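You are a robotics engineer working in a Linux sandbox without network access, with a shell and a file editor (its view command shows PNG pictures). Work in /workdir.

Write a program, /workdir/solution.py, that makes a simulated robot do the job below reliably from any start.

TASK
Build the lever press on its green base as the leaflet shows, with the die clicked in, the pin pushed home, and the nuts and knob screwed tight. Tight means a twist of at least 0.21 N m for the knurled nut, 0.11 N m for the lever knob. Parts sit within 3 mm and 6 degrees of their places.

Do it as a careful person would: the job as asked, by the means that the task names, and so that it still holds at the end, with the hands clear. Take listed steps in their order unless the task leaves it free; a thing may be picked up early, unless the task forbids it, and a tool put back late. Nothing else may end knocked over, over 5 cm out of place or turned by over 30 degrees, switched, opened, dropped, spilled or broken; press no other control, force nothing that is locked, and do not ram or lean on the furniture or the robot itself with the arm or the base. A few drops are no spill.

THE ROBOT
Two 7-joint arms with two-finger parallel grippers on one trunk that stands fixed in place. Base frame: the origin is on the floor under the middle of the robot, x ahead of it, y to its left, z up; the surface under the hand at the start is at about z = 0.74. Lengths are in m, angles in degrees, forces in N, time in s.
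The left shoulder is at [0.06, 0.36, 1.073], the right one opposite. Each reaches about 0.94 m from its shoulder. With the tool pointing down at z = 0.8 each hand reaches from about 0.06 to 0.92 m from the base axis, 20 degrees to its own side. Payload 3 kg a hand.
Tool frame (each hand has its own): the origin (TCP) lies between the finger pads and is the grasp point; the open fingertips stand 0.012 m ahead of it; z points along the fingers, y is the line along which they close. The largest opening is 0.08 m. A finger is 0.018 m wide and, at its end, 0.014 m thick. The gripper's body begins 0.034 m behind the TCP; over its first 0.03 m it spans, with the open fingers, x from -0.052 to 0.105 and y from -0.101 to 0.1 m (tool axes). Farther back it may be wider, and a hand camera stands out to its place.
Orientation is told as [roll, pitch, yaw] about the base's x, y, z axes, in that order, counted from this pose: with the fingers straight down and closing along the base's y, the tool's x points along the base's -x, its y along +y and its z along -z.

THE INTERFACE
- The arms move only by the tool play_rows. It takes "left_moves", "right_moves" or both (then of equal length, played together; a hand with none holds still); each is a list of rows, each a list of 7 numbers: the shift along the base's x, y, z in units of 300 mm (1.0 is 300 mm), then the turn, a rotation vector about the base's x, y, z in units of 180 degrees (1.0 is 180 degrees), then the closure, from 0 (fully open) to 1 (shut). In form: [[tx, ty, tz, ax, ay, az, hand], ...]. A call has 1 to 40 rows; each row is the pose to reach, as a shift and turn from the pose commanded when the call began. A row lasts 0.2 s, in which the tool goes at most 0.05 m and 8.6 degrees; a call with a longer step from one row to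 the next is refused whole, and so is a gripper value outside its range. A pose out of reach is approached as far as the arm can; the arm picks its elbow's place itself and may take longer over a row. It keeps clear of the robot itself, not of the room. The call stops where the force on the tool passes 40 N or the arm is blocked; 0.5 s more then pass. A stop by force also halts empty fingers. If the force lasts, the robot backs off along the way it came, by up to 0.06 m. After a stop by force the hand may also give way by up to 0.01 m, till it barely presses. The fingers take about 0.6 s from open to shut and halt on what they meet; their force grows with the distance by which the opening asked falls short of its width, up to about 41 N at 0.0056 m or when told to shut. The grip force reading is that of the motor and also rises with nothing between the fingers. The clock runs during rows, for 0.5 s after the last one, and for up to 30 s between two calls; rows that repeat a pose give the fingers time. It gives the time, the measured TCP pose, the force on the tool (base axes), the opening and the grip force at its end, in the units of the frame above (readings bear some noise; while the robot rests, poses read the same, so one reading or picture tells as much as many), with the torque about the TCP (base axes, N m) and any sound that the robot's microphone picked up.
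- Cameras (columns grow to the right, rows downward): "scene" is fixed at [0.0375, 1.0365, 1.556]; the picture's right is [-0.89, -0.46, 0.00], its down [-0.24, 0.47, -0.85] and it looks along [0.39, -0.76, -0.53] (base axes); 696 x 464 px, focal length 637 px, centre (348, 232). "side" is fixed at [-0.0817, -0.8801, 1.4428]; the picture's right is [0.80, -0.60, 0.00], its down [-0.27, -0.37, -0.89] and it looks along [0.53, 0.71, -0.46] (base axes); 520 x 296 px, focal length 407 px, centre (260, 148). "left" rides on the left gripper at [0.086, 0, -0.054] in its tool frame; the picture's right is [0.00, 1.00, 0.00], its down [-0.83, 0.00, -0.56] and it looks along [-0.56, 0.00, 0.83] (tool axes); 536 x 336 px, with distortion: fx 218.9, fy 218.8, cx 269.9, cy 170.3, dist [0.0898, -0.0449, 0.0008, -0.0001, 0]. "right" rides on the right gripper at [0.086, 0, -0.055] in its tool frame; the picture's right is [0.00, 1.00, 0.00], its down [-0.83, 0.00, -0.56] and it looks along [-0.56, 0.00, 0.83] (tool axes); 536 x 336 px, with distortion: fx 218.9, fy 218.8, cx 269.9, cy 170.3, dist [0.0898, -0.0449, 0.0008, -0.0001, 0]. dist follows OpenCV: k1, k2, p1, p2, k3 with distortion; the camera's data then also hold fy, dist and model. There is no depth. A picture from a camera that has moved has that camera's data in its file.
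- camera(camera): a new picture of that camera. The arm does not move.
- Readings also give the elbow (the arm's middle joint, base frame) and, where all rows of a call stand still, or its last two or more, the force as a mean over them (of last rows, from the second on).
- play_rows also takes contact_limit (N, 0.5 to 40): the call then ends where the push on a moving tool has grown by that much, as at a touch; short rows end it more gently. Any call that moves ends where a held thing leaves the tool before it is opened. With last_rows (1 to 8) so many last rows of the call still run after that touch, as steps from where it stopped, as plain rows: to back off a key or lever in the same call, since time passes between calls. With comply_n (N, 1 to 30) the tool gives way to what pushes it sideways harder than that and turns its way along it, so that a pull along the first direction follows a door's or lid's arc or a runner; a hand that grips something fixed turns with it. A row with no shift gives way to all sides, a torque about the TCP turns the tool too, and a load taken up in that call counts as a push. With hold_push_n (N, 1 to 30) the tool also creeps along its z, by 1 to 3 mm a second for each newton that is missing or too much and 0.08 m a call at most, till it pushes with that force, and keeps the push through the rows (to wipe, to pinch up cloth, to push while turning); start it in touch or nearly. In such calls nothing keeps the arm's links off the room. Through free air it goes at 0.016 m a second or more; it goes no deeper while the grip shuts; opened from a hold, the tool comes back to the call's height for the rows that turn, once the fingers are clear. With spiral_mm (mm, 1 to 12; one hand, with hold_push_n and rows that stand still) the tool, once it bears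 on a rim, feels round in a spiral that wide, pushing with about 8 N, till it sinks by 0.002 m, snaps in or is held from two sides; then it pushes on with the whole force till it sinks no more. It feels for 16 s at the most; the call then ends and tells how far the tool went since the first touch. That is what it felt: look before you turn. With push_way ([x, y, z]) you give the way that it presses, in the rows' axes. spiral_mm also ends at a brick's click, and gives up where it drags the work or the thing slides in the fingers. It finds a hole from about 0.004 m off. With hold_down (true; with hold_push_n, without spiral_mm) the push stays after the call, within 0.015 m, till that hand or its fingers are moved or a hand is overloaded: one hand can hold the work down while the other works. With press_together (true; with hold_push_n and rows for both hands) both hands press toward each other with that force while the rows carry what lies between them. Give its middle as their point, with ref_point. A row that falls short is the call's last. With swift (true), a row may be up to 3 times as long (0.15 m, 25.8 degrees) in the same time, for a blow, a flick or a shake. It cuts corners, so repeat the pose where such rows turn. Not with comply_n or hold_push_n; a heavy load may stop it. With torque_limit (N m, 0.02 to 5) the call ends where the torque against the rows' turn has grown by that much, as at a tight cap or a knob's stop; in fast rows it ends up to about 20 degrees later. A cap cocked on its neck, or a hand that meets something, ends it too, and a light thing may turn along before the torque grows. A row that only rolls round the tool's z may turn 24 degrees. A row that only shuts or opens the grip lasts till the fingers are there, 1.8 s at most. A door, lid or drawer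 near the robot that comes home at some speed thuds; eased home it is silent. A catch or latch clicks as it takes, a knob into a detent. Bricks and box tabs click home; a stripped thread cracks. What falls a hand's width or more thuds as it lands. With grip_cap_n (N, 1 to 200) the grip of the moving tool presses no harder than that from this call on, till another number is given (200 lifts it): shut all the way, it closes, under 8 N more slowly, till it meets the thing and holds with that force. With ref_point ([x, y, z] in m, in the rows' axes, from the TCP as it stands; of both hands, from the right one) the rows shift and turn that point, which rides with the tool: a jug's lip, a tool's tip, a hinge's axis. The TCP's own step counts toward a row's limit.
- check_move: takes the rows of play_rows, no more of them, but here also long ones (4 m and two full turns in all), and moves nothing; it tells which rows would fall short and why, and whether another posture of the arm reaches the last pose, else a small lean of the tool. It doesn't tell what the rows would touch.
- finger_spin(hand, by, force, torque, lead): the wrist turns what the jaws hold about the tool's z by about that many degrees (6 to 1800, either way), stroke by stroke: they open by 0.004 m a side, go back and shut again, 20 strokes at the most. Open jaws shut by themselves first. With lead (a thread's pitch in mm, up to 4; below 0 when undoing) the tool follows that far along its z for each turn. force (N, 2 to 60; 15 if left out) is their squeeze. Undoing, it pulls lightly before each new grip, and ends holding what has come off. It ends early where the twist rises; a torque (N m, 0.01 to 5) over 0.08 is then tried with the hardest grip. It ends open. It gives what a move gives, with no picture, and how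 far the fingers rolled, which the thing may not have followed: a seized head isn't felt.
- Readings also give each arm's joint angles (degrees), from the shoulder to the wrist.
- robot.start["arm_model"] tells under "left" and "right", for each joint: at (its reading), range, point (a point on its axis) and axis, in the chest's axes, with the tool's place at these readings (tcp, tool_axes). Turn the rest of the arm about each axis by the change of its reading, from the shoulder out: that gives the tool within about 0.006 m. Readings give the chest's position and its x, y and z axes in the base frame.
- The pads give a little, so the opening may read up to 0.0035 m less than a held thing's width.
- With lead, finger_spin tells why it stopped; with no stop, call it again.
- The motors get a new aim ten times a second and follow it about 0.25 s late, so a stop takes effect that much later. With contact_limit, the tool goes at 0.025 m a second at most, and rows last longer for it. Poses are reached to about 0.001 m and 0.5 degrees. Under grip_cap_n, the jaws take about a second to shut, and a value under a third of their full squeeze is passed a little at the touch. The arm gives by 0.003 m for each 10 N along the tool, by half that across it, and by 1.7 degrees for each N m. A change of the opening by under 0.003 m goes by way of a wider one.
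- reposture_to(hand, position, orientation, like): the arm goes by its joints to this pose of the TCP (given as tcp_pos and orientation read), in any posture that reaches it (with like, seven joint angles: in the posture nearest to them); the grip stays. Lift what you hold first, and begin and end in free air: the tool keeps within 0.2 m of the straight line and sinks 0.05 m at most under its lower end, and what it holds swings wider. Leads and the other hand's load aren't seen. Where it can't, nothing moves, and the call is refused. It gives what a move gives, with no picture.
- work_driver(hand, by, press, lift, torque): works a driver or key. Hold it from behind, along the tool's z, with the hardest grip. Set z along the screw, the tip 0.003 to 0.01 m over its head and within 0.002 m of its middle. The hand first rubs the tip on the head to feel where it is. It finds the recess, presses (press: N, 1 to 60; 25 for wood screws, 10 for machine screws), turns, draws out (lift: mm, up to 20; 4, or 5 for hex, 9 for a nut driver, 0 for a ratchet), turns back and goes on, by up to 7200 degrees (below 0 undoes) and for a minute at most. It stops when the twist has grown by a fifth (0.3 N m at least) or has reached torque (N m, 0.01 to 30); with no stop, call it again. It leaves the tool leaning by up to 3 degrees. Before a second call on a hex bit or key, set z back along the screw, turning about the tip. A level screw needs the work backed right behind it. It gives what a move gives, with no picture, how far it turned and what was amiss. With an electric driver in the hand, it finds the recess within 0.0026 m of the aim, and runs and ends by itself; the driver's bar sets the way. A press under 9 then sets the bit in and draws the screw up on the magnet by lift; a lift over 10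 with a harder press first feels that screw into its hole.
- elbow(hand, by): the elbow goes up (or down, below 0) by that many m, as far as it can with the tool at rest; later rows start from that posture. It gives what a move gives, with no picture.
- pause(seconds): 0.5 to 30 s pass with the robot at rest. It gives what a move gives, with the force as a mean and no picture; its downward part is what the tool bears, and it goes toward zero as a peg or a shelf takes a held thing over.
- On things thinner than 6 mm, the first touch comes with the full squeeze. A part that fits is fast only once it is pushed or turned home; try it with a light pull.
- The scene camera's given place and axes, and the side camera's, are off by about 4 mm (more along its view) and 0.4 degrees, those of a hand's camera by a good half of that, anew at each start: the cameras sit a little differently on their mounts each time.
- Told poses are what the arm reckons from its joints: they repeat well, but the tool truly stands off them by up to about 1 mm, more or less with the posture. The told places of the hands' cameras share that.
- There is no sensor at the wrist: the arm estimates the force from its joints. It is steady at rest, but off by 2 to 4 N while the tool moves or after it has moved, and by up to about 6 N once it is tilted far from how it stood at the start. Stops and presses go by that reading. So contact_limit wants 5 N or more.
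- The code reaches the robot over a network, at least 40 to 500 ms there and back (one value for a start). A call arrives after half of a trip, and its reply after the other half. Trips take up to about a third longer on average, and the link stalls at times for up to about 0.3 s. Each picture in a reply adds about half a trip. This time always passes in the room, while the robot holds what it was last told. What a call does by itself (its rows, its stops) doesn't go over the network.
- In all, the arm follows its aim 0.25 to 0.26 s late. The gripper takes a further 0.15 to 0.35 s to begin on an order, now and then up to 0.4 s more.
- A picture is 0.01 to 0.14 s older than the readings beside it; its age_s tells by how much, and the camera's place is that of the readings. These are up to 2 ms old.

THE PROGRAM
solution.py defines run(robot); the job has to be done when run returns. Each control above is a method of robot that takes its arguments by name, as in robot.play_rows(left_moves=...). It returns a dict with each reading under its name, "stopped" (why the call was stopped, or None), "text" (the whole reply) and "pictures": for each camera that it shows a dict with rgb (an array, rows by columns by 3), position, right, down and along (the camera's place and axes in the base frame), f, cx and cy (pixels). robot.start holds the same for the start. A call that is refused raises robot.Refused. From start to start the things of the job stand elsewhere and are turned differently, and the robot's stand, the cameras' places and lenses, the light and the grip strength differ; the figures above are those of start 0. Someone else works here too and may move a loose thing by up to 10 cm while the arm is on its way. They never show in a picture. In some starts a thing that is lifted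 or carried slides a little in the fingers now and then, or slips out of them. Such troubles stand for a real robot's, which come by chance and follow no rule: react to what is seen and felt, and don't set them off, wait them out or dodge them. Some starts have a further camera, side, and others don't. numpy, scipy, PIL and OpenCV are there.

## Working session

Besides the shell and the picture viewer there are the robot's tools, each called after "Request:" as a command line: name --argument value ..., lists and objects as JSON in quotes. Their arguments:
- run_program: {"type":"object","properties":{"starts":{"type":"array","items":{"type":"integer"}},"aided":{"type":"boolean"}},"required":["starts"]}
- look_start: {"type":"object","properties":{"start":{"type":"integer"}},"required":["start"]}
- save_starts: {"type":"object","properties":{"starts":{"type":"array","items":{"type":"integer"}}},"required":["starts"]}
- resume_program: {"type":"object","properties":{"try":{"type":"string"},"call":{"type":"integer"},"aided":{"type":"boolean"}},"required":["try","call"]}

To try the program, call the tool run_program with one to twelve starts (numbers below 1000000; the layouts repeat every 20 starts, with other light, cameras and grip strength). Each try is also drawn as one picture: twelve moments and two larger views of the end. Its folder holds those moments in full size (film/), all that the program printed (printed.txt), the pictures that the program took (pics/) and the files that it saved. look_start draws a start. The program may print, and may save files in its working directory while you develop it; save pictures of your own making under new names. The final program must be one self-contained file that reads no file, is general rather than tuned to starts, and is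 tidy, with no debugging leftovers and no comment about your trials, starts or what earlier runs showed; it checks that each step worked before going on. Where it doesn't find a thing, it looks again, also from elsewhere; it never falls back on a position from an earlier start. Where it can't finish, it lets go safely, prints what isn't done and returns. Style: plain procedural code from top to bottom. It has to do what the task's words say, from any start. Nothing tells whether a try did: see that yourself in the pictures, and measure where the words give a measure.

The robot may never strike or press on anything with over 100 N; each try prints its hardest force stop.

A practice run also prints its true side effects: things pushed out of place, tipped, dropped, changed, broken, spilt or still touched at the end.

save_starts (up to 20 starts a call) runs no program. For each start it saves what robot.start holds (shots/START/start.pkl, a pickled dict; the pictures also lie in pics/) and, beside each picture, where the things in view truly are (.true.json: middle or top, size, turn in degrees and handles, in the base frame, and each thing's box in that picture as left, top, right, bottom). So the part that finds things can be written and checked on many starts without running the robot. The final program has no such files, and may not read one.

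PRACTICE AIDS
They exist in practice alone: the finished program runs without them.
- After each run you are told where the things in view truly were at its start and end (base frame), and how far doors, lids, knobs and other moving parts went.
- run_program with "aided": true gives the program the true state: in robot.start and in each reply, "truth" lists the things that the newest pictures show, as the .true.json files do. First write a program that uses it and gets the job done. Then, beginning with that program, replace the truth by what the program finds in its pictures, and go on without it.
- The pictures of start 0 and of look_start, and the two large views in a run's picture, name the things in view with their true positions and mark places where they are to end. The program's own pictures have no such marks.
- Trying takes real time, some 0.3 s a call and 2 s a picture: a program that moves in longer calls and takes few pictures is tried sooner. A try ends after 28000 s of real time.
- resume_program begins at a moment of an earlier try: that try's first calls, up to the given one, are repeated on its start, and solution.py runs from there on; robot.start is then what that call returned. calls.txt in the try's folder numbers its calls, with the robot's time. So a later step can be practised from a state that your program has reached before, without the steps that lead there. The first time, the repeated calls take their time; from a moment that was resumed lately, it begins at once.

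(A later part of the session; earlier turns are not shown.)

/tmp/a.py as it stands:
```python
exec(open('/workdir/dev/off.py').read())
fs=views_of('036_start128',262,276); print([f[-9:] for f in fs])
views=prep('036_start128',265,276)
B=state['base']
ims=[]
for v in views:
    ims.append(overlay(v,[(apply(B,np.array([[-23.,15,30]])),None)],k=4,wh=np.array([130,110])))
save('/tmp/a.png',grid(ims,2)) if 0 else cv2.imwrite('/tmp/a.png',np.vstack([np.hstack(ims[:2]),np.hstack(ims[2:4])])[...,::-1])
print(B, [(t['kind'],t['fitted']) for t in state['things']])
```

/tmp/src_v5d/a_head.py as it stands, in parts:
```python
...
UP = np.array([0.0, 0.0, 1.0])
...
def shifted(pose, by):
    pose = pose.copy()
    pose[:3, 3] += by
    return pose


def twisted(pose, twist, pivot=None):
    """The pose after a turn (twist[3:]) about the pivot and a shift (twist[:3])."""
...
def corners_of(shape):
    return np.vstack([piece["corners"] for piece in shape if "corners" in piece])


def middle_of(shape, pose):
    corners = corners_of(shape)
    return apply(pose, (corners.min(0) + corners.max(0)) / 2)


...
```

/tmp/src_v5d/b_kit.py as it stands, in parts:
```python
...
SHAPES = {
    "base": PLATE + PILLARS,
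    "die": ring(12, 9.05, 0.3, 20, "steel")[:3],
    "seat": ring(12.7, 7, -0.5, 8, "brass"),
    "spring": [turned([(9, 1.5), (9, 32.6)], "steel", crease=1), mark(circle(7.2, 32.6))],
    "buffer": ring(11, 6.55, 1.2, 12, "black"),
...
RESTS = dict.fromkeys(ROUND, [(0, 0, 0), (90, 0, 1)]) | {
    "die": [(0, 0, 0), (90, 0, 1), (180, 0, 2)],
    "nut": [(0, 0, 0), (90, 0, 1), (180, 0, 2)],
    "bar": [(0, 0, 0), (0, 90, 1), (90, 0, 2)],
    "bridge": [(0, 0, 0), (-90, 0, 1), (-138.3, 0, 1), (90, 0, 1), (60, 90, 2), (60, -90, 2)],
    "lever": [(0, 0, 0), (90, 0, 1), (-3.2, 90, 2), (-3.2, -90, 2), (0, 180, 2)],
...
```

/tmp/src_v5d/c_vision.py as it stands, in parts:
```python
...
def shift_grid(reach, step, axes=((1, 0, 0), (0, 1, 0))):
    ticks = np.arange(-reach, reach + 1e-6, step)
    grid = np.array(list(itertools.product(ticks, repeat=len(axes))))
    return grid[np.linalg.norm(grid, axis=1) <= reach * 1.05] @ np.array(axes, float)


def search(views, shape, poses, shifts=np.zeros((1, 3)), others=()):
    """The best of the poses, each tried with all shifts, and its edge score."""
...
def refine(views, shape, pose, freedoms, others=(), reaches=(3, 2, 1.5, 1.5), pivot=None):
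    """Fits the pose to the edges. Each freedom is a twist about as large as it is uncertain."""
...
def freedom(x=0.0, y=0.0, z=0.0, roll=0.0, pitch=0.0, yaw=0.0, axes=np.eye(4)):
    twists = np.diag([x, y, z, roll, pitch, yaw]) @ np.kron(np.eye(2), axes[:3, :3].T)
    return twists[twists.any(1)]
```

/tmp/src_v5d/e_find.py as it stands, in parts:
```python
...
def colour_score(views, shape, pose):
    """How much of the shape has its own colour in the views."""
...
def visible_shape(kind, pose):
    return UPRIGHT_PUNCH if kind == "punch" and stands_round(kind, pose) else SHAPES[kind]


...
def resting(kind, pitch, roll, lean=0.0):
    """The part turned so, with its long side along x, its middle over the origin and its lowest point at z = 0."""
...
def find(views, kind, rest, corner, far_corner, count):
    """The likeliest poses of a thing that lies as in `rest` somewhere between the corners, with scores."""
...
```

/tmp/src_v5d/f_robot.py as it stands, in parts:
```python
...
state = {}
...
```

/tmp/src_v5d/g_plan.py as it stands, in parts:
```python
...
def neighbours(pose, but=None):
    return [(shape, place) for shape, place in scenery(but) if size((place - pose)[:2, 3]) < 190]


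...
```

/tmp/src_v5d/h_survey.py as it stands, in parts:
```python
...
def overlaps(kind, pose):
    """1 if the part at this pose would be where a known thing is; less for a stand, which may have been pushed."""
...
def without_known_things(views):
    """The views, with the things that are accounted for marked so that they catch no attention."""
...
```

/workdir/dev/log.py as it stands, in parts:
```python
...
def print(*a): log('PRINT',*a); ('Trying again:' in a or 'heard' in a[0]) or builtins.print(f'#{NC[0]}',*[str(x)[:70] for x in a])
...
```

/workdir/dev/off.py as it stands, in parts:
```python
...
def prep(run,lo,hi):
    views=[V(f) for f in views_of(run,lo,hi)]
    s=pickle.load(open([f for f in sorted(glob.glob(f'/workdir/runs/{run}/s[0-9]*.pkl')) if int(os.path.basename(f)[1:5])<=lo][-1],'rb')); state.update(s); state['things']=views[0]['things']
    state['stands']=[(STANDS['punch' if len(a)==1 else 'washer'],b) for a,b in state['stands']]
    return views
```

View /tmp/a.png

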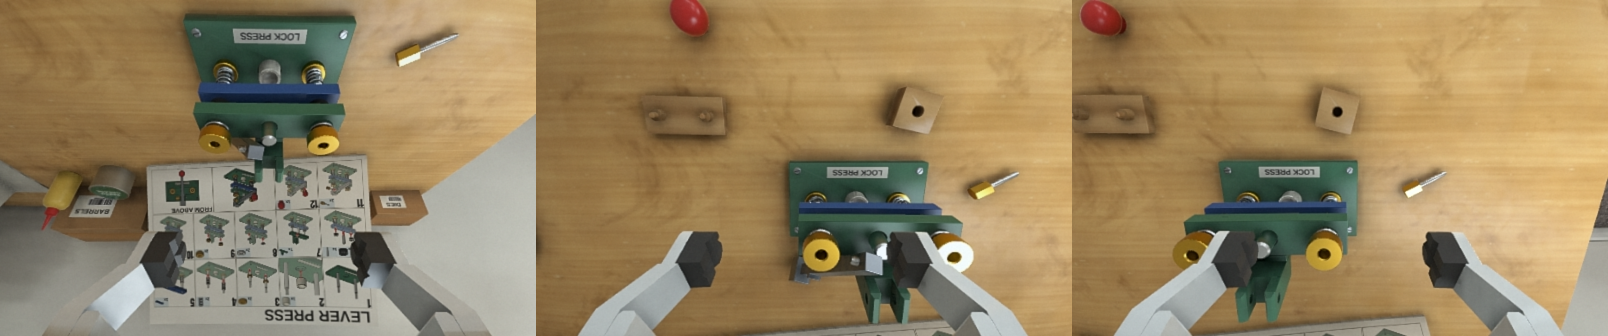

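```bash
cd /workdir && sed -i 's/wh=np.array(\[130,110\])/wh=(130,110)/' /tmp/a.py && python /tmp/a.py
```

```text
['v0264.pkl', 'v0267.pkl', 'v0270.pkl', 'v0273.pkl', 'v0276.pkl']
[[  1.     0.     0.   644.84]
 [ -0.     1.     0.   139.89]
 [  0.     0.     1.   739.49]
 [  0.     0.     0.     1.  ]] [('base', True), ('bar', False), ('buffer', False), ('buffer', False), ('knob', False), ('nut', False), ('washer', False), ('washer', False), ('nut', False), ('bridge', False), ('pin', False), ('lever', False), ('punch', False), ('die', True), ('seat', True), ('seat', True), ('spring', True)]
```

View /tmp/a.png

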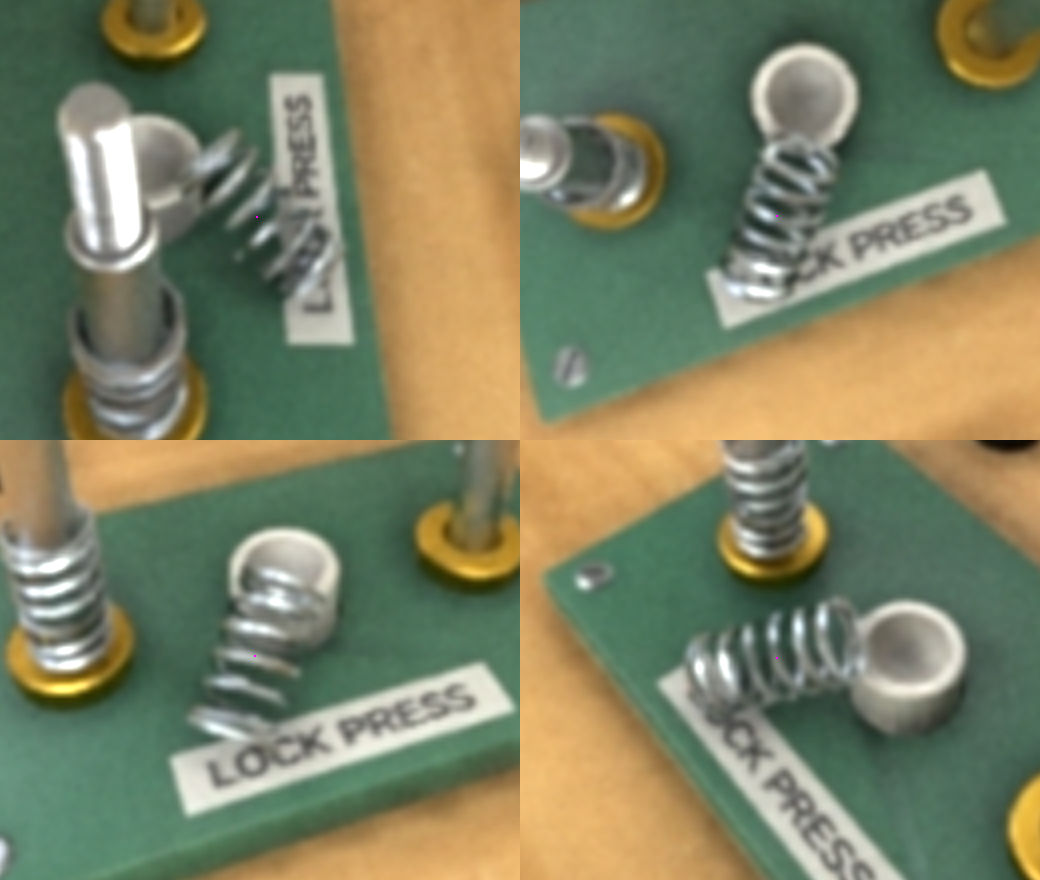

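```bash
cd /workdir && cat src/c_vision.py src/e_find.py
```

```text
# ---------------------------------------------------------------- pictures

def project(view, points):
    """The pixels at which the view shows the points."""
    local = (np.asarray(points, float) - view["pose"][:3, 3]) @ view["pose"][:3, :3]
    depth = np.maximum(local[..., 2], 1e-3)
    x, y = local[..., 0] / depth, local[..., 1] / depth
    k1, k2, p1, p2, k3 = view["dist"]
    r2 = np.minimum(x * x + y * y, 2.5)
    radial = 1 + r2 * (k1 + r2 * (k2 + r2 * k3)) + 2 * np.clip(p1 * y + p2 * x, -0.1, 0.1)
    return np.stack([x * radial + p2 * r2, y * radial + p1 * r2], -1) * view["focal"] + view["centre"]


def finger_mask(view, opening):
    """1 where the picture shows the room, 0 on the fingers and along its border."""
    mask = np.zeros(view["rgb"].shape[:2], np.uint8)
    mask[1:-1, 1:-1] = 1
    for side, piece in itertools.product((1, -1), FINGER):
        corners = apply(view["tool"], (piece["corners"] + [0, opening / 2, 0]) * [1, side, 1])
        cv2.fillConvexPoly(mask, cv2.convexHull(project(view, corners).round().astype(np.int32)), 0)
    return cv2.erode(mask, np.ones((5, 5), np.uint8)).astype(np.float32)


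def make_view(picture, tcp, opening, mount):
    """A hand camera's picture with its pose and its edge map."""
    axes = np.column_stack([picture["right"], picture["down"], picture["along"]])
    tool = frame(*tcp)
    tool[:3, :3] = Rotation.from_matrix(axes).as_matrix() @ NOMINAL_MOUNT[:3, :3].T
    rgb = cv2.GaussianBlur(np.asarray(picture["rgb"], np.float32), (0, 0), 0.6)
    tones = cv2.transform(rgb, np.array([[0.33, 0.34, 0.33], [1.2, -1.2, 0], [-0.7, -0.7, 1.4]]))
    light = cv2.GaussianBlur(tones[..., 0], (0, 0), 6) + 25
    gx = cv2.Scharr(tones, -1, 1, 0) / 32 / light[..., None]
    gy = cv2.Scharr(tones, -1, 0, 1) / 32 / light[..., None]
    xx, yy, xy = (gx * gx).sum(2), (gy * gy).sum(2), (gx * gy).sum(2)
    floor = max(0.03 ** 2, 3 * float(np.median(xx + yy)))
    view = {"tool": tool, "pose": tool @ mount, "rgb": rgb, "tones": tones, "light": light,
            "slopes": np.dstack([xx - yy, 2 * xy]) / (xx + yy + floor)[..., None],
            "focal": np.array([picture["f"], picture.get("fy", picture["f"])]),
            "centre": np.array([picture["cx"], picture["cy"]]) - 0.5,
            "dist": picture.get("dist", np.zeros(5)), "opening": opening}
    view["mask"] = view["unexplained"] = finger_mask(view, opening)
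    return view


def sample(image, pixels, method=cv2.INTER_LINEAR):
    grid = np.clip(pixels, -9, 9999).astype(np.float32)
    if grid.ndim == 2:
        return cv2.remap(image, grid[None], None, method)[0]
    return cv2.remap(image, grid, None, method)


def hidden(shape, points, eye):
    """Which points the shape's solids hide from the eye (all in the shape's frame)."""
    rays = eye - points
    rays /= np.linalg.norm(rays, axis=1, keepdims=True)
    covered = np.zeros(len(points), bool)
    for piece in shape:
        if "planes" in piece:
            height = points @ piece["planes"][:, :3].T + piece["planes"][:, 3] + 0.05
            rate = rays @ piece["planes"][:, :3].T + 1e-12
            enter = np.where(rate < 0, -height / rate, 0).max(1)
            leave = np.where(rate > 0, -height / rate, 1e9).min(1)
            covered |= np.maximum(enter, 0) < leave
    return covered


def outline(view, shape, pose, others=()):
    """The edges of a shape that a view shows: points, their normals in the picture, weights."""
    eye = apply(inv(pose), view["pose"][:3, 3])
    edges = np.vstack([piece["edges"] for piece in shape])
    sight = eye - edges[:, :3]
    front_a, front_b = (sight * edges[:, 6:9]).sum(1) > 0, (sight * edges[:, 9:12]).sum(1) > 0
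    weights = np.where(front_a != front_b, 1.0, edges[:, 12] * front_a)
    edges, weights = edges[weights > 0], weights[weights > 0]
    points = apply(pose, edges[:, :3])
    keep = ~hidden(shape, edges[:, :3], eye)
    for other, place in others:
        keep &= ~hidden(other, apply(inv(place), points), apply(inv(place), view["pose"][:3, 3]))
    pixels = project(view, points)
    along = (project(view, points + 0.01 * edges[:, 3:6] @ pose[:3, :3].T) - pixels) * 100
    length = np.linalg.norm(along, axis=1) + 1e-9
    keep &= sample(view["mask"], pixels) > 0.99
    return points[keep], (along[:, ::-1] * [1, -1] / length[:, None])[keep], (weights * length)[keep]


def agreement(view, pixels, normals):
    """How well the picture's edges run as expected at these pixels, from -1 to 1."""
    doubled = np.c_[normals[:, 0] ** 2 - normals[:, 1] ** 2, 2 * normals[:, 0] * normals[:, 1]]
    return (sample(view["slopes"], pixels) * doubled).sum(-1)


def edge_offsets(view, pixels, normals, reach):
    """How far along its normal each pixel lies from the likeliest edge, and that edge's strength."""
    steps = np.arange(-reach - 0.75, reach + 0.76, 0.25)
    lines = pixels[:, None] + steps[:, None] * normals[:, None]
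    beside = normals[:, None, ::-1] * [0.8, -0.8]
    profile = sum(sample(view["tones"], lines + k * beside, cv2.INTER_CUBIC) for k in (-1, 0, 1)) / 3
    slope = np.linalg.norm(profile[:, 4:] - profile[:, :-4], axis=2)
    slope /= sample(view["light"], pixels)[:, None] + 1
    before, here, after, steps = slope[:, :-2], slope[:, 1:-1], slope[:, 2:], steps[3:-3]
    merit = here * (here >= before) * (here > after) * np.exp(-0.7 * (steps / reach) ** 2)
    best = np.arange(len(pixels)), merit.argmax(1)
    bend = np.minimum(before[best] - 2 * here[best] + after[best], -1e-9)
    offsets = steps[best[1]] + np.clip(0.125 * (before[best] - after[best]) / bend, -0.2, 0.2)
    return offsets, (merit[best] > 0) * here[best] ** 2 / (here[best] ** 2 + 0.05 ** 2)


def shift_grid(reach, step, axes=((1, 0, 0), (0, 1, 0))):
    ticks = np.arange(-reach, reach + 1e-6, step)
    grid = np.array(list(itertools.product(ticks, repeat=len(axes))))
    return grid[np.linalg.norm(grid, axis=1) <= reach * 1.05] @ np.array(axes, float)


def search(views, shape, poses, shifts=np.zeros((1, 3)), others=()):
    """The best of the poses, each tried with all shifts, and its edge score."""
    best = poses[0], -1.0
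    for pose in poses:
        total, weight = np.zeros(len(shifts)), 10.0
        for view in views:
            points, normals, weights = outline(view, shape, pose, others)
            if len(points):
                pixels = project(view, points)
                rates = np.stack([project(view, points + axis) - pixels for axis in np.eye(3)])
                total += agreement(view, pixels + np.tensordot(shifts, rates, 1), normals) @ weights
                weight += weights.sum()
        if total.max() / weight > best[1]:
            best = shifted(pose, shifts[total.argmax()]), total.max() / weight
    return best


def refine(views, shape, pose, freedoms, others=(), reaches=(3, 2, 1.5, 1.5), pivot=None):
    """Fits the pose to the edges. Each freedom is a twist about as large as it is uncertain."""
    start, freedoms = pose, np.asarray(freedoms, float)
    pivot = pose[:3, 3] if pivot is None else pivot
    amounts = np.zeros(len(freedoms))
    for reach in reaches:
        rows = []
        for view in views:
            points, normals, weights = outline(view, shape, pose, others)
            if len(points):
                pixels = project(view, points)
                offsets, strength = edge_offsets(view, pixels, normals, reach)
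                moves = [f[:3] + np.cross(np.radians(f[3:]), points - pivot) for f in freedoms]
                rates = [((project(view, points + m / 100) - pixels) * normals).sum(1) * 100 for m in moves]
                rows.append(np.column_stack(rates + [offsets, weights * strength]))
        if not rows:
            break
        rows = np.vstack(rows)
        rates, offsets, step = rows[:, :-2], rows[:, -2], np.zeros(len(freedoms))
        for scale in (reach, reach / 2, reach / 3, reach / 3):
            trust = rows[:, -1] / (1 + ((offsets - rates @ step) / scale) ** 2) ** 2
            step = np.linalg.solve((rates.T * trust) @ rates + np.eye(len(step)),
                                   (rates.T * trust) @ offsets - amounts)
        amounts += step
        pose = twisted(start, amounts @ freedoms, pivot)
    return search(views, shape, [pose], others=others)


def freedom(x=0.0, y=0.0, z=0.0, roll=0.0, pitch=0.0, yaw=0.0, axes=np.eye(4)):
    twists = np.diag([x, y, z, roll, pitch, yaw]) @ np.kron(np.eye(2), axes[:3, :3].T)
    return twists[twists.any(1)]


# ---------------------------------------------------------------- finding things

CELL = 2.0


def colour_map(view, colour):
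    """For each pixel, how much it looks like the colour when compared with the wood round it."""
    if colour not in view:
        small = cv2.resize(view["rgb"], None, fx=0.25, fy=0.25, interpolation=cv2.INTER_AREA)
        warmth = np.log((small[..., 0] + 8) / (small[..., 2] + 8))
        typical = cv2.medianBlur(small.astype(np.uint8), 13).astype(np.float32)
        plain = np.abs(small - typical).max(2) < 14
        wooden = plain * (0.002 + rise(warmth, 0.2, 0.6) + rise(small[..., 0], 225, 250))
        wood = cv2.GaussianBlur(np.dstack([small * wooden[..., None], wooden]) + 1e-6, (0, 0), 4)
        wood = cv2.resize(wood[..., :3] / wood[..., 3:], view["rgb"].shape[1::-1])
        ratio = np.log((view["rgb"] + 8) / (wood + 8)).astype(np.float32)
        light, red, blue = ratio.mean(2), ratio[..., 0] - ratio[..., 1], ratio[..., 2] - ratio[..., 1]
        paled = blue / np.maximum(np.log((wood[..., 1] + 8) / (wood[..., 2] + 8)), 0.12)
        view.update(steel=rise(paled, 0.12, 0.4) * rise(red, -0.5, -0.35) * rise(light, -1.1, -0.7) * rise(red, 0.2, 0),
                    brass=np.maximum(rise(blue, -0.1, -0.3), 0.5 * rise(light, 0.2, 0.4)) * rise(red, 0.5, 0.3),
                    black=rise(light, -0.35, -0.7) * rise(red, -0.55, -0.4) * rise(red, 0.3, 0.1),
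                    red=rise(red, 0.2, 0.45), blue=rise(paled, 0.5, 1.1) * rise(red, -0.1, -0.3),
                    green=rise(red, -0.3, -0.45) * rise(paled, 1.3, 0.9),
                    paper=np.log((view["rgb"][..., 2] + 8) / (view["rgb"][..., 0] + 8)))
    return view[colour].astype(np.float32)


def silhouette(size_px, shape, to_pixels):
    """An image that is 1 on the shape's coloured solids."""
    image = np.zeros(size_px, np.float32)
    for piece in shape:
        if piece.get("colour") and "corners" in piece:
            cv2.fillConvexPoly(image, cv2.convexHull((to_pixels(piece["corners"]) * 16).astype(np.int32)), 1, shift=4)
    return image


def cover_of(view, shape, pose, margin):
    """1 on the pixels that the shape covers."""
    cover = silhouette(view["mask"].shape, [dict(piece, colour=True) for piece in shape],
                       lambda corners: project(view, apply(pose, corners)))
    return cv2.dilate(cover, np.ones((2 * margin + 1,) * 2))


def colour_score(views, shape, pose):
    """How much of the shape has its own colour in the views."""
    total, area = 0.0, 1e-6
    for view, piece in itertools.product(views, shape):
        if piece.get("colour") and in_sight(view, pose[:3, 3]):
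            inside = silhouette(view["mask"].shape, [piece], lambda corners: project(view, apply(pose, corners)))
            total += (inside * view["unexplained"] * colour_map(view, piece["colour"])).sum()
            area += (inside * view["unexplained"]).sum()
    return total / area


def in_sight(view, point):
    return sample(view["mask"], project(view, [point]))[0] > 0.99


def best_views(views, point, count=4):
    showing = [view for view in views if in_sight(view, point)]
    return sorted(showing, key=lambda view: size(view["pose"][:3, 3] - point))[:count]


def bench_map(views, colour, places):
    """A colour's likeness at the places, averaged over the views with the nearer ones counting more."""
    total, weight = np.zeros(places.shape[:-1]), 1e-6
    for view in views:
        pixels = project(view, places)
        share = sample(view["unexplained"], pixels) * (300 / np.linalg.norm(places - view["pose"][:3, 3], axis=-1)) ** 4
        total, weight = total + share * sample(colour_map(view, colour), pixels), weight + share
    return (total / weight).astype(np.float32)


def stands_round(kind, pose):
    return kind in ROUND and abs(pose[2, 2]) > 0.99


def visible_shape(kind, pose):
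    return UPRIGHT_PUNCH if kind == "punch" and stands_round(kind, pose) else SHAPES[kind]


def doubtful_turns(kind, pose):
    """The turns about the upright between which a patch of colour does not decide."""
    if stands_round(kind, pose):
        return [0]
    if np.ptp(apply(pose, corners_of(SHAPES[kind]))[:, :2], axis=0).max() < 45:
        return range(0, 360, 12)
    return [turn + flip for turn in range(-9, 10, 3) for flip in (0, 180)]


def resting(kind, pitch, roll, lean=0.0):
    """The part turned so, with its long side along x, its middle over the origin and its lowest point at z = 0."""
    corners, pose = corners_of(SHAPES[kind]), frame(pitch=pitch, roll=roll)
    length, width, _ = np.ptp(apply(pose, corners), axis=0)
    pose = frame(pitch=lean) @ frame(yaw=90 * (width > length and kind not in ROUND)) @ pose
    lowest = apply(pose, corners)[:, 2].min() if pitch or roll or lean else 0
    return shifted(pose, -np.r_[middle_of(SHAPES[kind], pose)[:2], lowest])


def find(views, kind, rest, corner, far_corner, count):
    """The likeliest poses of a thing that lies as in `rest` somewhere between the corners, with scores."""
    shape, turns = visible_shape(kind, rest), doubtful_turns(kind, rest)
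    xs, ys = (np.arange(low, high, CELL) for low, high in zip(corner, far_corner))
    layers = []
    for colour in sorted({piece["colour"] for piece in shape if piece.get("colour")}):
        pieces = [piece for piece in shape if piece.get("colour") == colour]
        heights = apply(rest, pieces[0]["corners"])[:, 2]
        places = np.stack(np.meshgrid(xs, ys, 0.35 * heights.min() + 0.65 * heights.max()), -1)[:, :, 0]
        layers.append((pieces, bench_map(views, colour, places)))
    half = int(np.linalg.norm(apply(rest, corners_of(shape))[:, :2], axis=1).max() / CELL) + 8
    yaws = np.arange(0, 360 if len(turns) > 1 else 1, 6)
    merits = np.zeros((len(yaws), len(ys), len(xs)), np.float32)
    for (k, yaw), (pieces, layer) in itertools.product(enumerate(yaws), layers):
        inside = silhouette((2 * half + 1,) * 2, pieces,
                            lambda corners: apply(frame(yaw=yaw) @ rest, corners)[:, :2] / CELL + half)
        beside = cv2.dilate(inside, np.ones((13, 13))) - cv2.dilate(inside, np.ones((5, 5)))
        merits[k] += cv2.filter2D(layer, -1, inside / inside.sum() - beside / beside.sum()) / len(layers)
    found = []
    while len(found) < count and merits.max() > 0.1:
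        k, row, column = np.unravel_index(merits.argmax(), merits.shape)
        merits[:, max(0, row - half // 2):row + half // 2, max(0, column - half // 2):column + half // 2] = 0
        poses = [frame(xs[column], ys[row], 0, yaws[k] + turn) @ rest for turn in turns]
        near = best_views(views, middle_of(shape, poses[0]))
        pose = search(near, shape, poses, shift_grid(6 + half / 2, 1.2))[0]
        pose, score = refine(near, shape, pose, freedom(2, 2, yaw=2 * (len(turns) > 1)))
        found.append((score * rise(colour_score(near, shape, pose), -0.3, 0.4), pose))
    return found


def find_leaflet(views, base):
    """The middle of the leaflet's foot, where the wood behind the base gives way to paper, or None."""
    xs, ys = np.arange(55, 340, CELL), np.arange(-400, 400, CELL)
    paper = bench_map(views, "paper", apply(base, np.stack(np.meshgrid(xs, ys, 0.0), -1)[:, :, 0]))
    steps = np.clip(paper[:, 4:] - paper[:, :-4], -0.4, 0.4) * (paper[:, 4:] != 0)
    best = 0.1, None
    for yaw in np.arange(-25, 25.1, 0.5):
        line = np.zeros((209, 101), np.float32)
        line[np.arange(209), np.round(50 - np.tan(np.radians(yaw)) * np.arange(-104, 105)).astype(int)] = 1 / 209
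        _, merit, _, (column, row) = cv2.minMaxLoc(cv2.filter2D(steps, -1, line, borderType=cv2.BORDER_CONSTANT))
        if merit > best[0]:
            best = merit, base @ frame(xs[column + 2], ys[row], 0, yaw)
    return best[1]
```

```bash
cd /workdir && cat src/g_plan.py
```

```text
# ---------------------------------------------------------------- choosing hands, grips and ways

# The grips to choose from, the plainest first: pitches about the closing line, rolls across it, extra opening.
STRAIGHT = [0], [0], [13]
GRIP_CHOICES = [STRAIGHT, (range(-180, 180, 6), [0], [13]), (range(-180, 180, 6), [0, 6, -6], [13, 5])]


def missing(kind):
    return sum(step.kind == kind for step in STEPS) - sum(thing["kind"] == kind for thing in state["things"])


def loose(kind):
    return [thing for thing in state["things"] if thing["kind"] == kind and not thing["fitted"]]


def scenery(but=None):
    """The shapes and poses of all known things."""
    return [(SHAPES[thing["kind"]], thing["pose"]) for thing in state["things"] if thing is not but] + state["stands"]


def neighbours(pose, but=None):
    return [(shape, place) for shape, place in scenery(but) if size((place - pose)[:2, 3]) < 190]


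def on_stand(kind, pose):
    return kind in ON_STAND and tilt_of(pose) < 5 and abs(pose[2, 3] - state["bench"] - ON_STAND[kind]) < 2


def obstacles(but=None):
    """Points on all known things and on the leaflet."""
    points = [points_of(*item) for item in scenery(but)]
    points.append(apply(state["base"], list(itertools.product(range(-45, 46, 6), range(-78, 79, 6), [14]))))
    if state["leaflet"] is not None:
        sheet = list(itertools.product([-3], range(-220, 221, 8), range(0, 310, 6)))
        points.append(apply(state["leaflet"] @ frame(pitch=28), sheet))
    return np.vstack(points)


def gaps(pose, width, points):
    """The room round each part of the hand, on its way in along its own axis."""
    near = points[np.abs(points[:, :2] - apply(pose, (0, 0, -80))[:2]).max(1) < 190]
    x, y, z = ((near - pose[:3, 3]) @ pose[:3, :3]).T
    y = np.abs(y)
    boxes = [(low, high, -half, half, end) for low, high, half, end in HAND_BOXES]
    boxes += [(-10, 10, width / 2, width / 2 + thick, end) for thick, end in ((15, FINGERTIP), (21, -7), (28, -15))]
    room = [np.maximum.reduce([x0 - x, x - x1, y0 - y, y - y1, z - end]) for x0, x1, y0, y1, end in boxes]
    room.append(np.linalg.norm(near - lowest_wrist(pose), axis=1) - WRIST_RADIUS)
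    return np.min(room, axis=1, initial=99)


def awkwardness(hand, pose, width, points):
    """The cost of a tool pose, which grows near the arm's limits and near the points, and is infinite beyond."""
    length, turn, lean = stretch(hand, pose), abs(wrist_turn(hand, pose)), lean_of(pose)
    if length > 704 or turn > 158:
        return np.inf
    room = gaps(pose, width, points)
    if room.min() < -0.5:
        return np.inf
    behind = apply(inv(state["base"]) @ pose, HAND_POINTS)[:, 0].max()
    return ((turn / 110) ** 2 + (yaw_of(pose) / 150) ** 2 + 2 * rise(length, 660, 704) + 4 * rise(length, 260, 160)
            + (3 * rise(room, 16, 0) ** 2 + 4 * rise(room, 3, 0)).sum() + 4 * rise(behind, 210, 280)
            + min(lean, 18) / 8 + lean / 30 + 6 * rise(wrist_bend(hand, pose), 12, -12))


def likenesses(kind, pose):
    """The poses in which the part looks the same."""
    if stands_round(kind, pose):
        return [pose @ frame(yaw=yaw) for yaw in range(2, 360, 6)]
    poses = [pose, pose @ frame(yaw=180)] if kind == "bar" else [pose]
    if kind in REVERSIBLE and tilt_of(pose) > 45:
        poses += [like @ frame(z=2 * middle_of(SHAPES[kind], np.eye(4))[2], pitch=180) for like in poses]
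    return poses


def rank_of(kind, pose):
    return min((rank for pitch, roll, rank in RESTS[kind] for like in likenesses(kind, pose)[:4]
                if like[2, :3] @ frame(pitch=pitch, roll=roll)[2, :3] > 0.99), default=3)


def from_above(pose):
    """Whether the tool leans little enough for the forearm to stay well over the bench."""
    return lean_of(pose) < (69 if pose[2, 3] > state["bench"] + 85 else 51)


def grips_of(kind, pose, choices, count=1):
    """The grips that come from above and keep the hand clear of the part itself."""
    own, grips, likes = points_of(SHAPES[kind], np.eye(4)), [], likenesses(kind, pose)[:4]
    flips = [0] if stands_round(kind, pose) else [0, 180]
    for k, (plain, width) in enumerate(GRIPS[kind][:count]):
        for flip, pitch, roll, extra in itertools.product(flips, *choices):
            square = plain @ frame(yaw=flip, pitch=pitch)
            if any(from_above(like @ square) for like in likes) and gaps(square, width + 5, own).min() > 1:
                grips.append({"square": square, "pose": square @ frame(roll=roll), "width": width,
                              "open": width + extra, "cost": 2 * bool(k) + 4 * bool(roll) + (13 - extra) / 2})
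    return grips


def fall_from(pose, grip):
    """How far over this pose the part has to be let go, for the hand to stay clear of the bench."""
    put = pose @ grip["square"]
    return above(put, state["bench"], grip["width"] + 6)[2, 3] - put[2, 3]


def rocking_into(kind, target, grip):
    """The pose nearest the bench in which the part can be let go so that it settles as in the target."""
    corners, axis = corners_of(SHAPES[kind]), (target @ grip["square"])[:3, 1]
    outer = apply(target, corners) - middle_of(SHAPES[kind], target)
    feet = outer[outer[:, 2] < outer[:, 2].min() + 0.6] @ np.cross(axis, UP)
    safe = 0.55 * np.degrees(np.arctan2(max(0, min(feet.max(), -feet.min())), -outer[:, 2].min()))
    poses = [twisted(target, np.r_[0, 0, 0, axis * lean]) for lean in (0, 12, -12, 18, -18) if abs(lean) <= safe]
    poses = [shifted(pose, UP * (apply(target, corners).min(0) - apply(pose, corners).min(0))) for pose in poses]
    return min(poses, key=lambda pose: round(fall_from(pose, grip) / 3))


def shunning(pose):
    return sum(6 * rise(size(twist_between(pose, tried)), 30, 10) for tried in state["shunned"])


def floor_under(thing):
    foot = apply(thing["pose"], corners_of(SHAPES[thing["kind"]]))[:, 2].min()
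    return foot if foot > state["bench"] + 4 and not on_stand(thing["kind"], thing["pose"]) else state["bench"]


def transfers(thing, targets, grips, points):
    """The ways to bring a part to one of the targets, the easiest first.
    A target is a pose and the cost of what is left to do from there, which is 0 on the press."""
    kind, ways = thing["kind"], []
    floor = floor_under(thing)
    for hand, grip in itertools.product(HANDS, grips):
        picks, puts = [], []
        upward = [(target, cost) for target, cost in targets if from_above(target @ grip["square"])]
        for like in likenesses(kind, thing["pose"]) if upward else []:
            pick = above(like @ grip["pose"], floor, grip["open"])
            if hand_points(pick, 0)[0][:, 2].min() < max(floor + 6, (like @ grip["pose"])[2, 3] - 8):
                cost = awkwardness(hand, pick, grip["open"], points) + shunning(pick) + grip["cost"]
                picks.append((cost, like, pick))
        picks.sort(key=first)
        if not picks or picks[0][0] >= min((item["cost"] + 5 for item in ways), default=np.inf):
            continue
        for target, cost in upward:
            if cost and fall_from(target, grip) > 3:
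                target = rocking_into(kind, target, grip)
            if (fall := fall_from(target, grip)) < (40 if cost else 1):
                put = shifted(target @ grip["square"], UP * fall)
                cost += awkwardness(hand, put, grip["width"] + 6, points) + shunning(put) + fall / 5
                puts.append((cost, target, put))
        puts.sort(key=first)
        for (pick_cost, like, pick), (put_cost, target, put) in itertools.product(picks[:19:6], puts[:25:4]):
            ways.append({"cost": pick_cost + put_cost, "thing": thing, "hand": hand, "grip": grip, "like": like,
                         "floor": floor, "pick": pick, "target": target, "put": put})
    return sorted((item for item in ways if item["cost"] < np.inf), key=lambda item: item["cost"])


def backed_off(pose, distance):
    return pose @ frame(z=-distance)


def first_in_reach(ways, limit):
    """Takes the ways that cost less than the limit off the list, till one is within the arm's reach."""
    for _ in range(30):
        ways.sort(key=lambda item: item["cost"])
        if not ways or ways[0]["cost"] > limit:
            break
        item = ways.pop(0)
        hand, pick, put = item["hand"], item["pick"], item["put"]
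        stations = backed_off(pick, 100), pick, shifted(pick, UP * 60), shifted(put, UP * 60), put, raised(put)
        make_ready(hand)
        if reachable(hand, *stations):
            return item
        end = "put" if reachable(hand, *stations[:3]) else "pick"
        for other in ways:
            if other["hand"] == hand:
                other["cost"] += 8 * rise(size(twist_between(item[end], other[end])), 25, 5)
    return None


def inset(places):
    """How far the places are inside the part of the bench that the kit covered at the start."""
    sides = ConvexHull(state["worktop"]).equations
    return -(places @ sides[:, :2].T + sides[:, 2]).max(1)


def bench_poses(kind, rest, points, near, count):
    """Poses on free places of the bench for a part that lies as in `rest`, the nearest first."""
    tree, body = KDTree(points[:, :2]), points_of(SHAPES[kind], rest)
    radius = np.linalg.norm(body[:, :2], axis=1).max()
    low, high = state["worktop"].min(0), state["worktop"].max(0)
    grid = np.array(list(itertools.product(*(np.arange(a, b, 12.0) for a, b in zip(low, high)))))
    room = np.where(inset(grid) > max(radius / 2, 25), tree.query(grid)[0] - radius, -99)
    cost = np.linalg.norm(grid - near[:2], axis=1) + 250 * rise(room, 45, 10) + 1e6 * (room < -radius / 2)
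    poses = []
    for _ in range(count):
        if cost.min() < 1e6:
            spot = grid[cost.argmin()]
            cost[np.linalg.norm(grid - spot, axis=1) < 50] = 1e6
            poses += [frame(*spot, state["bench"], yaw) for yaw in range(0, 1 if stands_round(kind, rest) else 360, 30)]
    return [pose @ rest for pose in poses if tree.query(apply(pose, body)[:, :2])[0].min() > 12]


def lanes(thing, body, points):
    """Where a part can be pinched in front or pushed from behind, each with the shifts that it is free to make."""
    middle = middle_of(SHAPES[thing["kind"]], thing["pose"])
    walls = KDTree(points[points[:, 2] > floor_under(thing) + 3])
    least = min(2.5, walls.query(body)[0].min() - 0.7)
    for heading in range(0, 360, 15):
        ahead, aside = frame(yaw=heading)[:3, :2].T
        along, across, shifts = (body - middle) @ ahead, (body - middle) @ aside, np.outer(range(4, 120, 4), ahead)
        free = [walls.query(body + shift)[0].min() > max(least, min(size(shift) / 6, 2.5)) for shift in shifts]
        free &= inset((middle + shifts)[:, :2]) > min(30, inset(middle[None, :2])[0])
        shifts = shifts[np.cumprod(free) > 0][1::3]
        if len(shifts) > 1:
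            yield body[along > along.max() - 20].mean(0), True, shifts, 0
            for offset in {0, 6, -6, round(0.8 * across.min()), round(0.8 * across.max())}:
                behind = along[np.abs(across - offset) < 14].min() - 20
                yield middle + ahead * behind + aside * offset, False, shifts, 3 + abs(offset) / 8


def footholds(body, spot, pinch, floor):
    """The poses and openings with the fingertips just over the floor at the spot, shut or on both sides of a part."""
    for yaw, lean in itertools.product(range(0, 360, 15 if pinch else 30), (0, 20, -20, 35, 48)):
        pose = above(tool_at((*spot[:2], 0), yaw, lean) @ frame(z=-2 if pinch else -FINGERTIP), floor + 1, 0)
        x, y, _ = apply(inv(pose), body).T
        if not pinch:
            yield pose, 1
        elif np.abs(x).min() < 4 and np.ptp(between := y[np.abs(x) < 12]) < WIDE - 10:
            yield pose @ frame(y=(between.min() + between.max()) / 2), np.ptp(between) + 10


def shoves(thing):
    """The ways to slide a part towards open bench with the fingertips."""
    shape, points, ways = SHAPES[thing["kind"]], obstacles(thing), []
    body, middle = points_of(shape, thing["pose"]), middle_of(shape, thing["pose"])
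    with_part, tall = np.vstack([points, body]), KDTree(points[points[:, 2] > state["bench"] + 40, :2])

    def openness(places):
        behind = apply(inv(state["base"]), places)[:, 0]
        return np.minimum(tall.query(places[:, :2])[0], 110) - 20 * rise(behind, 0, 120)

    for spot, pinch, shifts, doubt in lanes(thing, body, points):
        gains = openness(middle + shifts) - openness(middle[None]) + np.arange(len(shifts))
        for start, width in footholds(body, spot, pinch, floor_under(thing)) if gains.max() > 8 else ():
            bound = min((item["cost"] + 6 for item in ways), default=np.inf) + gains.max() / 2
            for hand in HANDS:
                if (cost := awkwardness(hand, start, width, with_part) + shunning(start) + doubt) < bound:
                    clear = np.cumprod([awkwardness(hand, shifted(start, by), width, points) < 40 for by in shifts])
                    if (gain := (gains * clear).max()) > 8:
                        ways.append({"cost": cost - gain / 2, "hand": hand, "open": width, "pick": start,
                                     "put": shifted(start, shifts[(gains * clear).argmax()])})
    return ways


def low_way(load, start, goal):
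    """Stations up to over the goal that keep the held part low and over bare bench, and never sink."""
    hand, points = load["hand"], obstacles(load["thing"])
    origin = state["base"][:2, 3] - 1000

    def cells(places):
        return tuple(np.clip((places[:, :2] - origin) / 4, 0, 499).astype(int).T)

    floor = state["bench"] + 50 * any(missing(kind) for kind in GRIPS)
    relief = np.full((500, 500), floor, np.float32)
    np.maximum.at(relief, cells(points), points[:, 2])
    relief = cv2.dilate(relief, cv2.getStructuringElement(cv2.MORPH_ELLIPSE, (9, 9)))
    part = points_of(SHAPES[load["thing"]["kind"]], load["held"], 6)
    arcs = []
    for bulge in shift_grid(200, 40):
        count = int((size((goal - start)[:2, 3]) + 2 * size(bulge)) / 24) + 1
        poses = [start] + way(hand, [start, goal], 1000, least=count)
        poses = [shifted(pose, bulge * np.sin(np.pi * k / (len(poses) - 1))) for k, pose in enumerate(poses)]
        heights, cost = [start[2, 3]], 50 * (inset(np.array(poses)[:, :2, 3]) < 5).sum()
        for pose in poses[1:]:
            held = apply(pose, part)
            body = np.vstack([held, *hand_points(pose, load["grip"]["width"])])
            lift = max((relief[cells(body)] + 12 - body[:, 2]).max(), heights[-1] - pose[2, 3])
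            pose = shifted(pose, UP * lift)
            heights.append(pose[2, 3])
            cost += (1 + (held[:, 2].min() + lift - floor) / 20 + 5 * (relief[cells(held)].max() > floor + 1)
                     + 30 * (stretch(hand, pose) > 698) + 10 * rise(stretch(hand, pose), 330, 200)
                     + 10 * rise(wrist_bend(hand, pose), 12, -5))
        heights[-1] = max(heights[-1], goal[2, 3])
        arcs.append((cost, poses, heights))
    _, poses, heights = min(arcs, key=first)
    stations = []
    for k, level in enumerate(heights[1:]):
        ends = [shifted(pose, UP * (level - pose[2, 3])) for pose in poses[k:k + 2]]
        stations += ends[1:] if stations and level - stations[-1][2, 3] < 4 else ends
    return stations
```

```bash
cd /workdir && cat > /tmp/a.py <<'E'
exec(open('/workdir/dev/off.py').read())
for lo,hi,p in ((265,276,(-10.5,7.8,23)),(277,289,(-33.5,12.2,15))):
    views=without_known_things(prep('036_start128',lo,hi)); B=state['base'][:3,3]; kind='spring'; point=B+p
    shape=SHAPES[kind]; span = np.ptp(corners_of(shape), axis=0).max() / 2 + 30
    res=[]
    for pitch,roll,_ in RESTS[kind]:
        for lean in (-48,-35,-22,-10,10,22,35,48):
            rest=shifted(resting(kind,pitch,roll,lean),UP*(state['bench']+14))
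            for s,pose in find(views,kind,rest,point[:2]-span,point[:2]+span,2):
                res.append((s,pitch,lean,pose))
    for s,pitch,lean,pose in sorted(res,key=first,reverse=True)[:6]:
        seen, others, middle = visible_shape(kind, pose), neighbours(pose), middle_of(shape, pose)
        tipped = [twisted(pose, np.r_[0, 0, 0, tip], middle) for tip in shift_grid(4, 4)]
        p2 = search(views, seen, tipped, shift_grid(9, 1.5, np.eye(3)), others)[0]
        p2, score = refine(views, seen, p2, freedom(*[3]*6), others, (5, 4, 3, 2, 1.5), middle)
        print('%.2f'%s,pitch,lean,middle_of(shape,pose)-B,'-> %.2f col %.2f ov %.2f'%(score,colour_score(views,seen,p2),overlaps(kind,p2)),middle_of(shape,p2)-B,p2[:3,2])
E
python /tmp/a.py; grep -n "spring" runs/036_start128/printed.txt | head; grep -h "LIES spring" runs/0[23]*/log.txt | sed -E 's/  +/ /g; s/array//g' | cut -c1-140 | grep -v "score 0.[012]" | head -20
```

```text
0.30 0 -48 [ -5.03 -45.81  31.09] -> 0.36 col 0.41 ov 1.00 [ -4.83 -45.76  30.51] [-0.22 -0.72  0.66]
0.30 0 48 [ -5.09 -45.81  31.09] -> 0.36 col 0.40 ov 1.00 [ -5.04 -45.81  30.91] [-0.21 -0.72  0.66]
0.28 90 48 [ -1.55 -41.66  31.58] -> 0.28 col 0.39 ov 1.00 [ -0.47 -43.4   27.28] [-0.23 -0.57 -0.79]
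0.28 90 -35 [-24.62  15.4   30.29] -> 0.30 col 0.78 ov 0.00 [-24.69  14.84  30.6 ] [ 0.66 -0.55  0.51]
0.28 0 -48 [-24.58  14.53  31.09] -> 0.27 col 0.76 ov 0.00 [-23.14  13.9   28.59] [ 0.64 -0.48  0.6 ]
0.28 0 -35 [ -1.54 -42.38  31.9 ] -> 0.25 col 0.46 ov 1.00 [ -1.75 -43.49  28.09] [0.16 0.49 0.86]
0.38 90 22 [-5.95  3.36 28.17] -> 0.37 col 0.86 ov 1.00 [-6.22  2.88 27.05] [ 0.88 -0.39 -0.25]
0.36 90 -22 [-4.    2.14 28.17] -> 0.35 col 0.59 ov 1.00 [-4.64  2.04 28.99] [ 0.84 -0.43  0.32]
0.28 90 48 [ -4.45 -40.62  31.58] -> 0.28 col 0.29 ov 1.00 [ -0.06 -44.39  28.44] [-0.01 -0.64 -0.77]
0.28 90 35 [-23.22  14.48  30.29] -> 0.27 col 0.79 ov 0.00 [-23.04  14.14  29.63] [-0.62  0.53 -0.58]
0.27 0 -35 [ -4.3  -41.03  31.9 ] -> 0.29 col 0.33 ov 1.00 [ -2.27 -44.11  28.87] [0.04 0.55 0.83]
0.27 0 35 [ -4.28 -40.99  31.9 ] -> 0.28 col 0.34 ov 1.00 [ -2.4  -43.81  28.78] [0.05 0.54 0.84]
1:#577 Stopped: the spring was not found. Not fitted: spring, bar, buffer, buffer, punch, bridge, washer, washer, nut, nut, 
#191 LIES spring 4 views at [-188.7 169. 17. ] score 0.71 (([-188.3, 168.6, 17.3]), ([-0.1, 0. ]), 0) [[-90.0, 13.0, 17.0, 4.0, 0], [-189.0,
#290 LIES spring 4 views at [-132.8 166.5 9. ] score 0.60 (([-132.7, 166.9, 9. ]), ([-113., 90.]), 1) [[-132.0, 167.0, 9.0, -23.0, 90], [-23
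#110 LIES spring 4 views at [-271. -123.1 23. ] score 0.68 (([-247. , -83.2, 17.1]), ([0., 0.]), 0) [[-247.0, -83.0, 17.0, 41.0, 0], [-189.0
#242 LIES spring 4 views at [142.5 4.8 9. ] score 0.56 (([142.7, 5. , 8.6]), ([-27.4, 90. ]), 1) [[-229.0, 117.0, 17.0, -108.0, 0], [142.0, 
#306 LIES spring 4 views at [-200.7 -26.8 9. ] score 0.50 (([-200.5, -28.2, 9.1]), ([120.2, 90. ]), 1) [[-0.0, 47.0, 39.0, -110.0, 0], [-200
#259 LIES spring 4 views at [-75.1 39.8 17. ] score 0.68 (([-75.3, 39.8, 17.1]), ([0.1, 0. ]), 0) [[-75.0, 40.0, 17.0, 139.0, 0], [-0.0, 48.
#310 LIES spring 4 views at [-192.5 260. 17. ] score 0.70 (([-192.1, 260. , 17.1]), ([0.1, 0. ]), 0) [[0.0, 49.0, 39.0, 162.0, 0], [-192.0, 
#362 LIES spring 4 views at [-90.5 -32. 17. ] score 0.68 (([-90.2, -31.9, 17.3]), ([0.1, 0. ]), 0) [[0.0, 49.0, 39.0, 162.0, 0], [-91.0, -32
#189 LIES spring 4 views at [-82.6 178.6 9. ] score 0.53 (([-83.2, 178.3, 9.1]), ([108., 90.]), 1) [[119.0, 45.0, 17.0, 168.0, 0], [-83.0, 1
#109 LIES spring 4 views at [-246.9 -83.8 17. ] score 0.72 (([-246.9, -83.4, 17.4]), ([0., 0.]), 0) [] 7 s
#218 LIES spring 4 views at [-190.5 282.4 17. ] score 0.69 (([-190.7, 282. , 17.1]), ([-0., 0.]), 0) [] 5 s
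#198 LIES spring 4 views at [-116.6 149.1 17. ] score 0.67 (([-115.8, 149.2, 17.1]), ([-0., 0.]), 0) [] 8 s
#188 LIES spring 4 views at [ 87.3 190. 17. ] score 0.66 (([ 87.6, 190.3, 17.3]), ([-0.1, 0. ]), 0) [] 8 s
#183 LIES spring 4 views at [ 66.6 188.6 17. ] score 0.68 (([ 67.1, 188.8, 17.2]), ([-0., 0.]), 0) [] 7 s
#418 LIES spring 4 views at [138.2 136.3 9. ] score 0.45 (([137.8, 134.1, 9.1]), ([-172.5, 90. ]), 1) [] 7 s
#458 LIES spring 4 views at [-144.3 99.9 9. ] score 0.51 (([-143.9, 102.1, 8.9]), ([118.9, 90. ]), 1) [] 7 s
#510 LIES spring 4 views at [-78.3 -14.1 9. ] score 0.52 (([-79.8, -14.4, 8.9]), ([-178.3, 90. ]), 1) [] 8 s
#364 LIES spring 4 views at [-112.2 -425.8 9. ] score 0.38 (([ -83.2, -467.4, 24.5]), ([0., 2.]), 0) [] 8 s
```

```bash
cd /workdir && cat src/a_head.py | sed -n 1,200p
```

```text
"""Builds the lever press.

The hand cameras are calibrated on the green base, and the parts are found by fitting their shapes to the
pictures. Then each step of the leaflet is planned, done and checked by eye; a part that has slipped or has
been moved is looked for and taken again. Lengths are in mm and angles in degrees; a pose is a 4 x 4 matrix.
"""
import collections
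import contextlib
import itertools

import cv2
import numpy as np
from scipy.optimize import least_squares
from scipy.spatial import ConvexHull, KDTree
from scipy.spatial.transform import Rotation

HANDS = ("left", "right")
SIDE = {"left": 1, "right": -1}
OTHER = {"left": "right", "right": "left"}
UP = np.array([0.0, 0.0, 1.0])


# ---------------------------------------------------------------- poses

def frame(x=0.0, y=0.0, z=0.0, yaw=0.0, pitch=0.0, roll=0.0):
    pose = np.eye(4)
    pose[:3, :3] = Rotation.from_euler("xyz", [roll, pitch, yaw], degrees=True).as_matrix()
    pose[:3, 3] = x, y, z
    return pose


FINGERS_DOWN = frame(pitch=180)
inv = np.linalg.inv


def tool_at(point, yaw=0.0, pitch=0.0, roll=0.0):
    return frame(*point, yaw, pitch, roll) @ FINGERS_DOWN


def apply(pose, points):
    return np.asarray(points, float) @ pose[:3, :3].T + pose[:3, 3]


def shifted(pose, by):
    pose = pose.copy()
    pose[:3, 3] += by
    return pose


def twisted(pose, twist, pivot=None):
    """The pose after a turn (twist[3:]) about the pivot and a shift (twist[:3])."""
    pivot = pose[:3, 3] if pivot is None else pivot
    step = np.eye(4)
    step[:3, :3] = Rotation.from_rotvec(twist[3:], degrees=True).as_matrix()
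    step[:3, 3] = pivot - step[:3, :3] @ pivot + twist[:3]
    return step @ pose


def twist_between(start, goal):
    turn = Rotation.from_matrix(goal[:3, :3] @ start[:3, :3].T).as_rotvec(degrees=True)
    return np.r_[goal[:3, 3] - start[:3, 3], turn]


def size(vector):
    return float(np.linalg.norm(vector))


def yaw_of(pose):
    return float(np.degrees(np.arctan2(-pose[0, 1], pose[1, 1])))


def tilt_of(pose):
    return float(np.degrees(np.arccos(np.clip(pose[2, 2], -1, 1))))


def lean_of(tool_pose):
    return 180 - tilt_of(tool_pose)


def spun(pose, angle, pivot=None):
    return twisted(pose, np.array([0, 0, 0, 0, 0, angle]), pivot)


def wrapped(angle):
    return (angle + 180) % 360 - 180


def rise(value, low, high):
    """0 at low, 1 at high."""
    return np.clip((value - low) / (high - low), 0, 1)


def first(items):
    return items[0]


# ---------------------------------------------------------------- shapes
# A shape is a list of convex solids and of marks on their faces. Each carries short pieces of its
# edges as rows: middle (3), extent (3), the normals of the faces on both sides (3 + 3), sharpness.

def edge_pieces(a, b, normal_a, normal_b, sharp):
    count = max(1, round(size(b - a) / 2.0))
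    return [np.r_[a + (b - a) * (k + 0.5) / count, (b - a) / count, normal_a, normal_b, sharp]
            for k in range(count)]


def solid(corners, colour=None, crease=0.5):
    """The convex solid round the corners. The crease tells how clearly its sharp edges show inside its outline."""
    corners = np.asarray(corners, float)
    hull = ConvexHull(corners)
    normals = hull.equations[:, :3]
    pieces = []
    for face, neighbours in enumerate(hull.neighbors):
        for k, other in enumerate(neighbours):
            bend = normals[face] @ normals[other]
            if other > face and bend < 0.99999:
                a, b = corners[np.delete(hull.simplices[face], k)]
                pieces += edge_pieces(a, b, normals[face], normals[other], crease * (bend < 0.8))
    return {"edges": np.array(pieces), "planes": np.unique(hull.equations.round(6), axis=0),
            "corners": corners[hull.vertices], "colour": colour}


def box(xs, ys, zs, colour=None, crease=0.5):
    return solid(list(itertools.product(xs, ys, zs)), colour, crease)


def circle(radius, z, x=0.0, y=0.0, sides=36):
    angles = np.arange(sides) * 2 * np.pi / sides
    return np.c_[x + radius * np.cos(angles), y + radius * np.sin(angles), np.full(sides, z)]


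def turned(profile, colour=None, x=0.0, y=0.0, crease=0.5):
    return solid(np.vstack([circle(radius, z, x, y) for radius, z in profile]), colour, crease)


def mark(corners, normal=UP, weight=1.0):
    """A closed line on a face, such as the rim of a hole."""
    corners = np.asarray(corners, float)
    pieces = []
    for a, b in zip(corners, np.roll(corners, -1, axis=0)):
        pieces += edge_pieces(a, b, normal, normal, weight)
    return {"edges": np.array(pieces)}


def corners_of(shape):
    return np.vstack([piece["corners"] for piece in shape if "corners" in piece])


def middle_of(shape, pose):
    corners = corners_of(shape)
    return apply(pose, (corners.min(0) + corners.max(0)) / 2)


def points_of(shape, pose, spacing=3):
    points = apply(pose, np.vstack([piece["edges"][:, :3] for piece in shape if "corners" in piece]))
    return points[np.unique((points / spacing).round(), axis=0, return_index=True)[1]]
```

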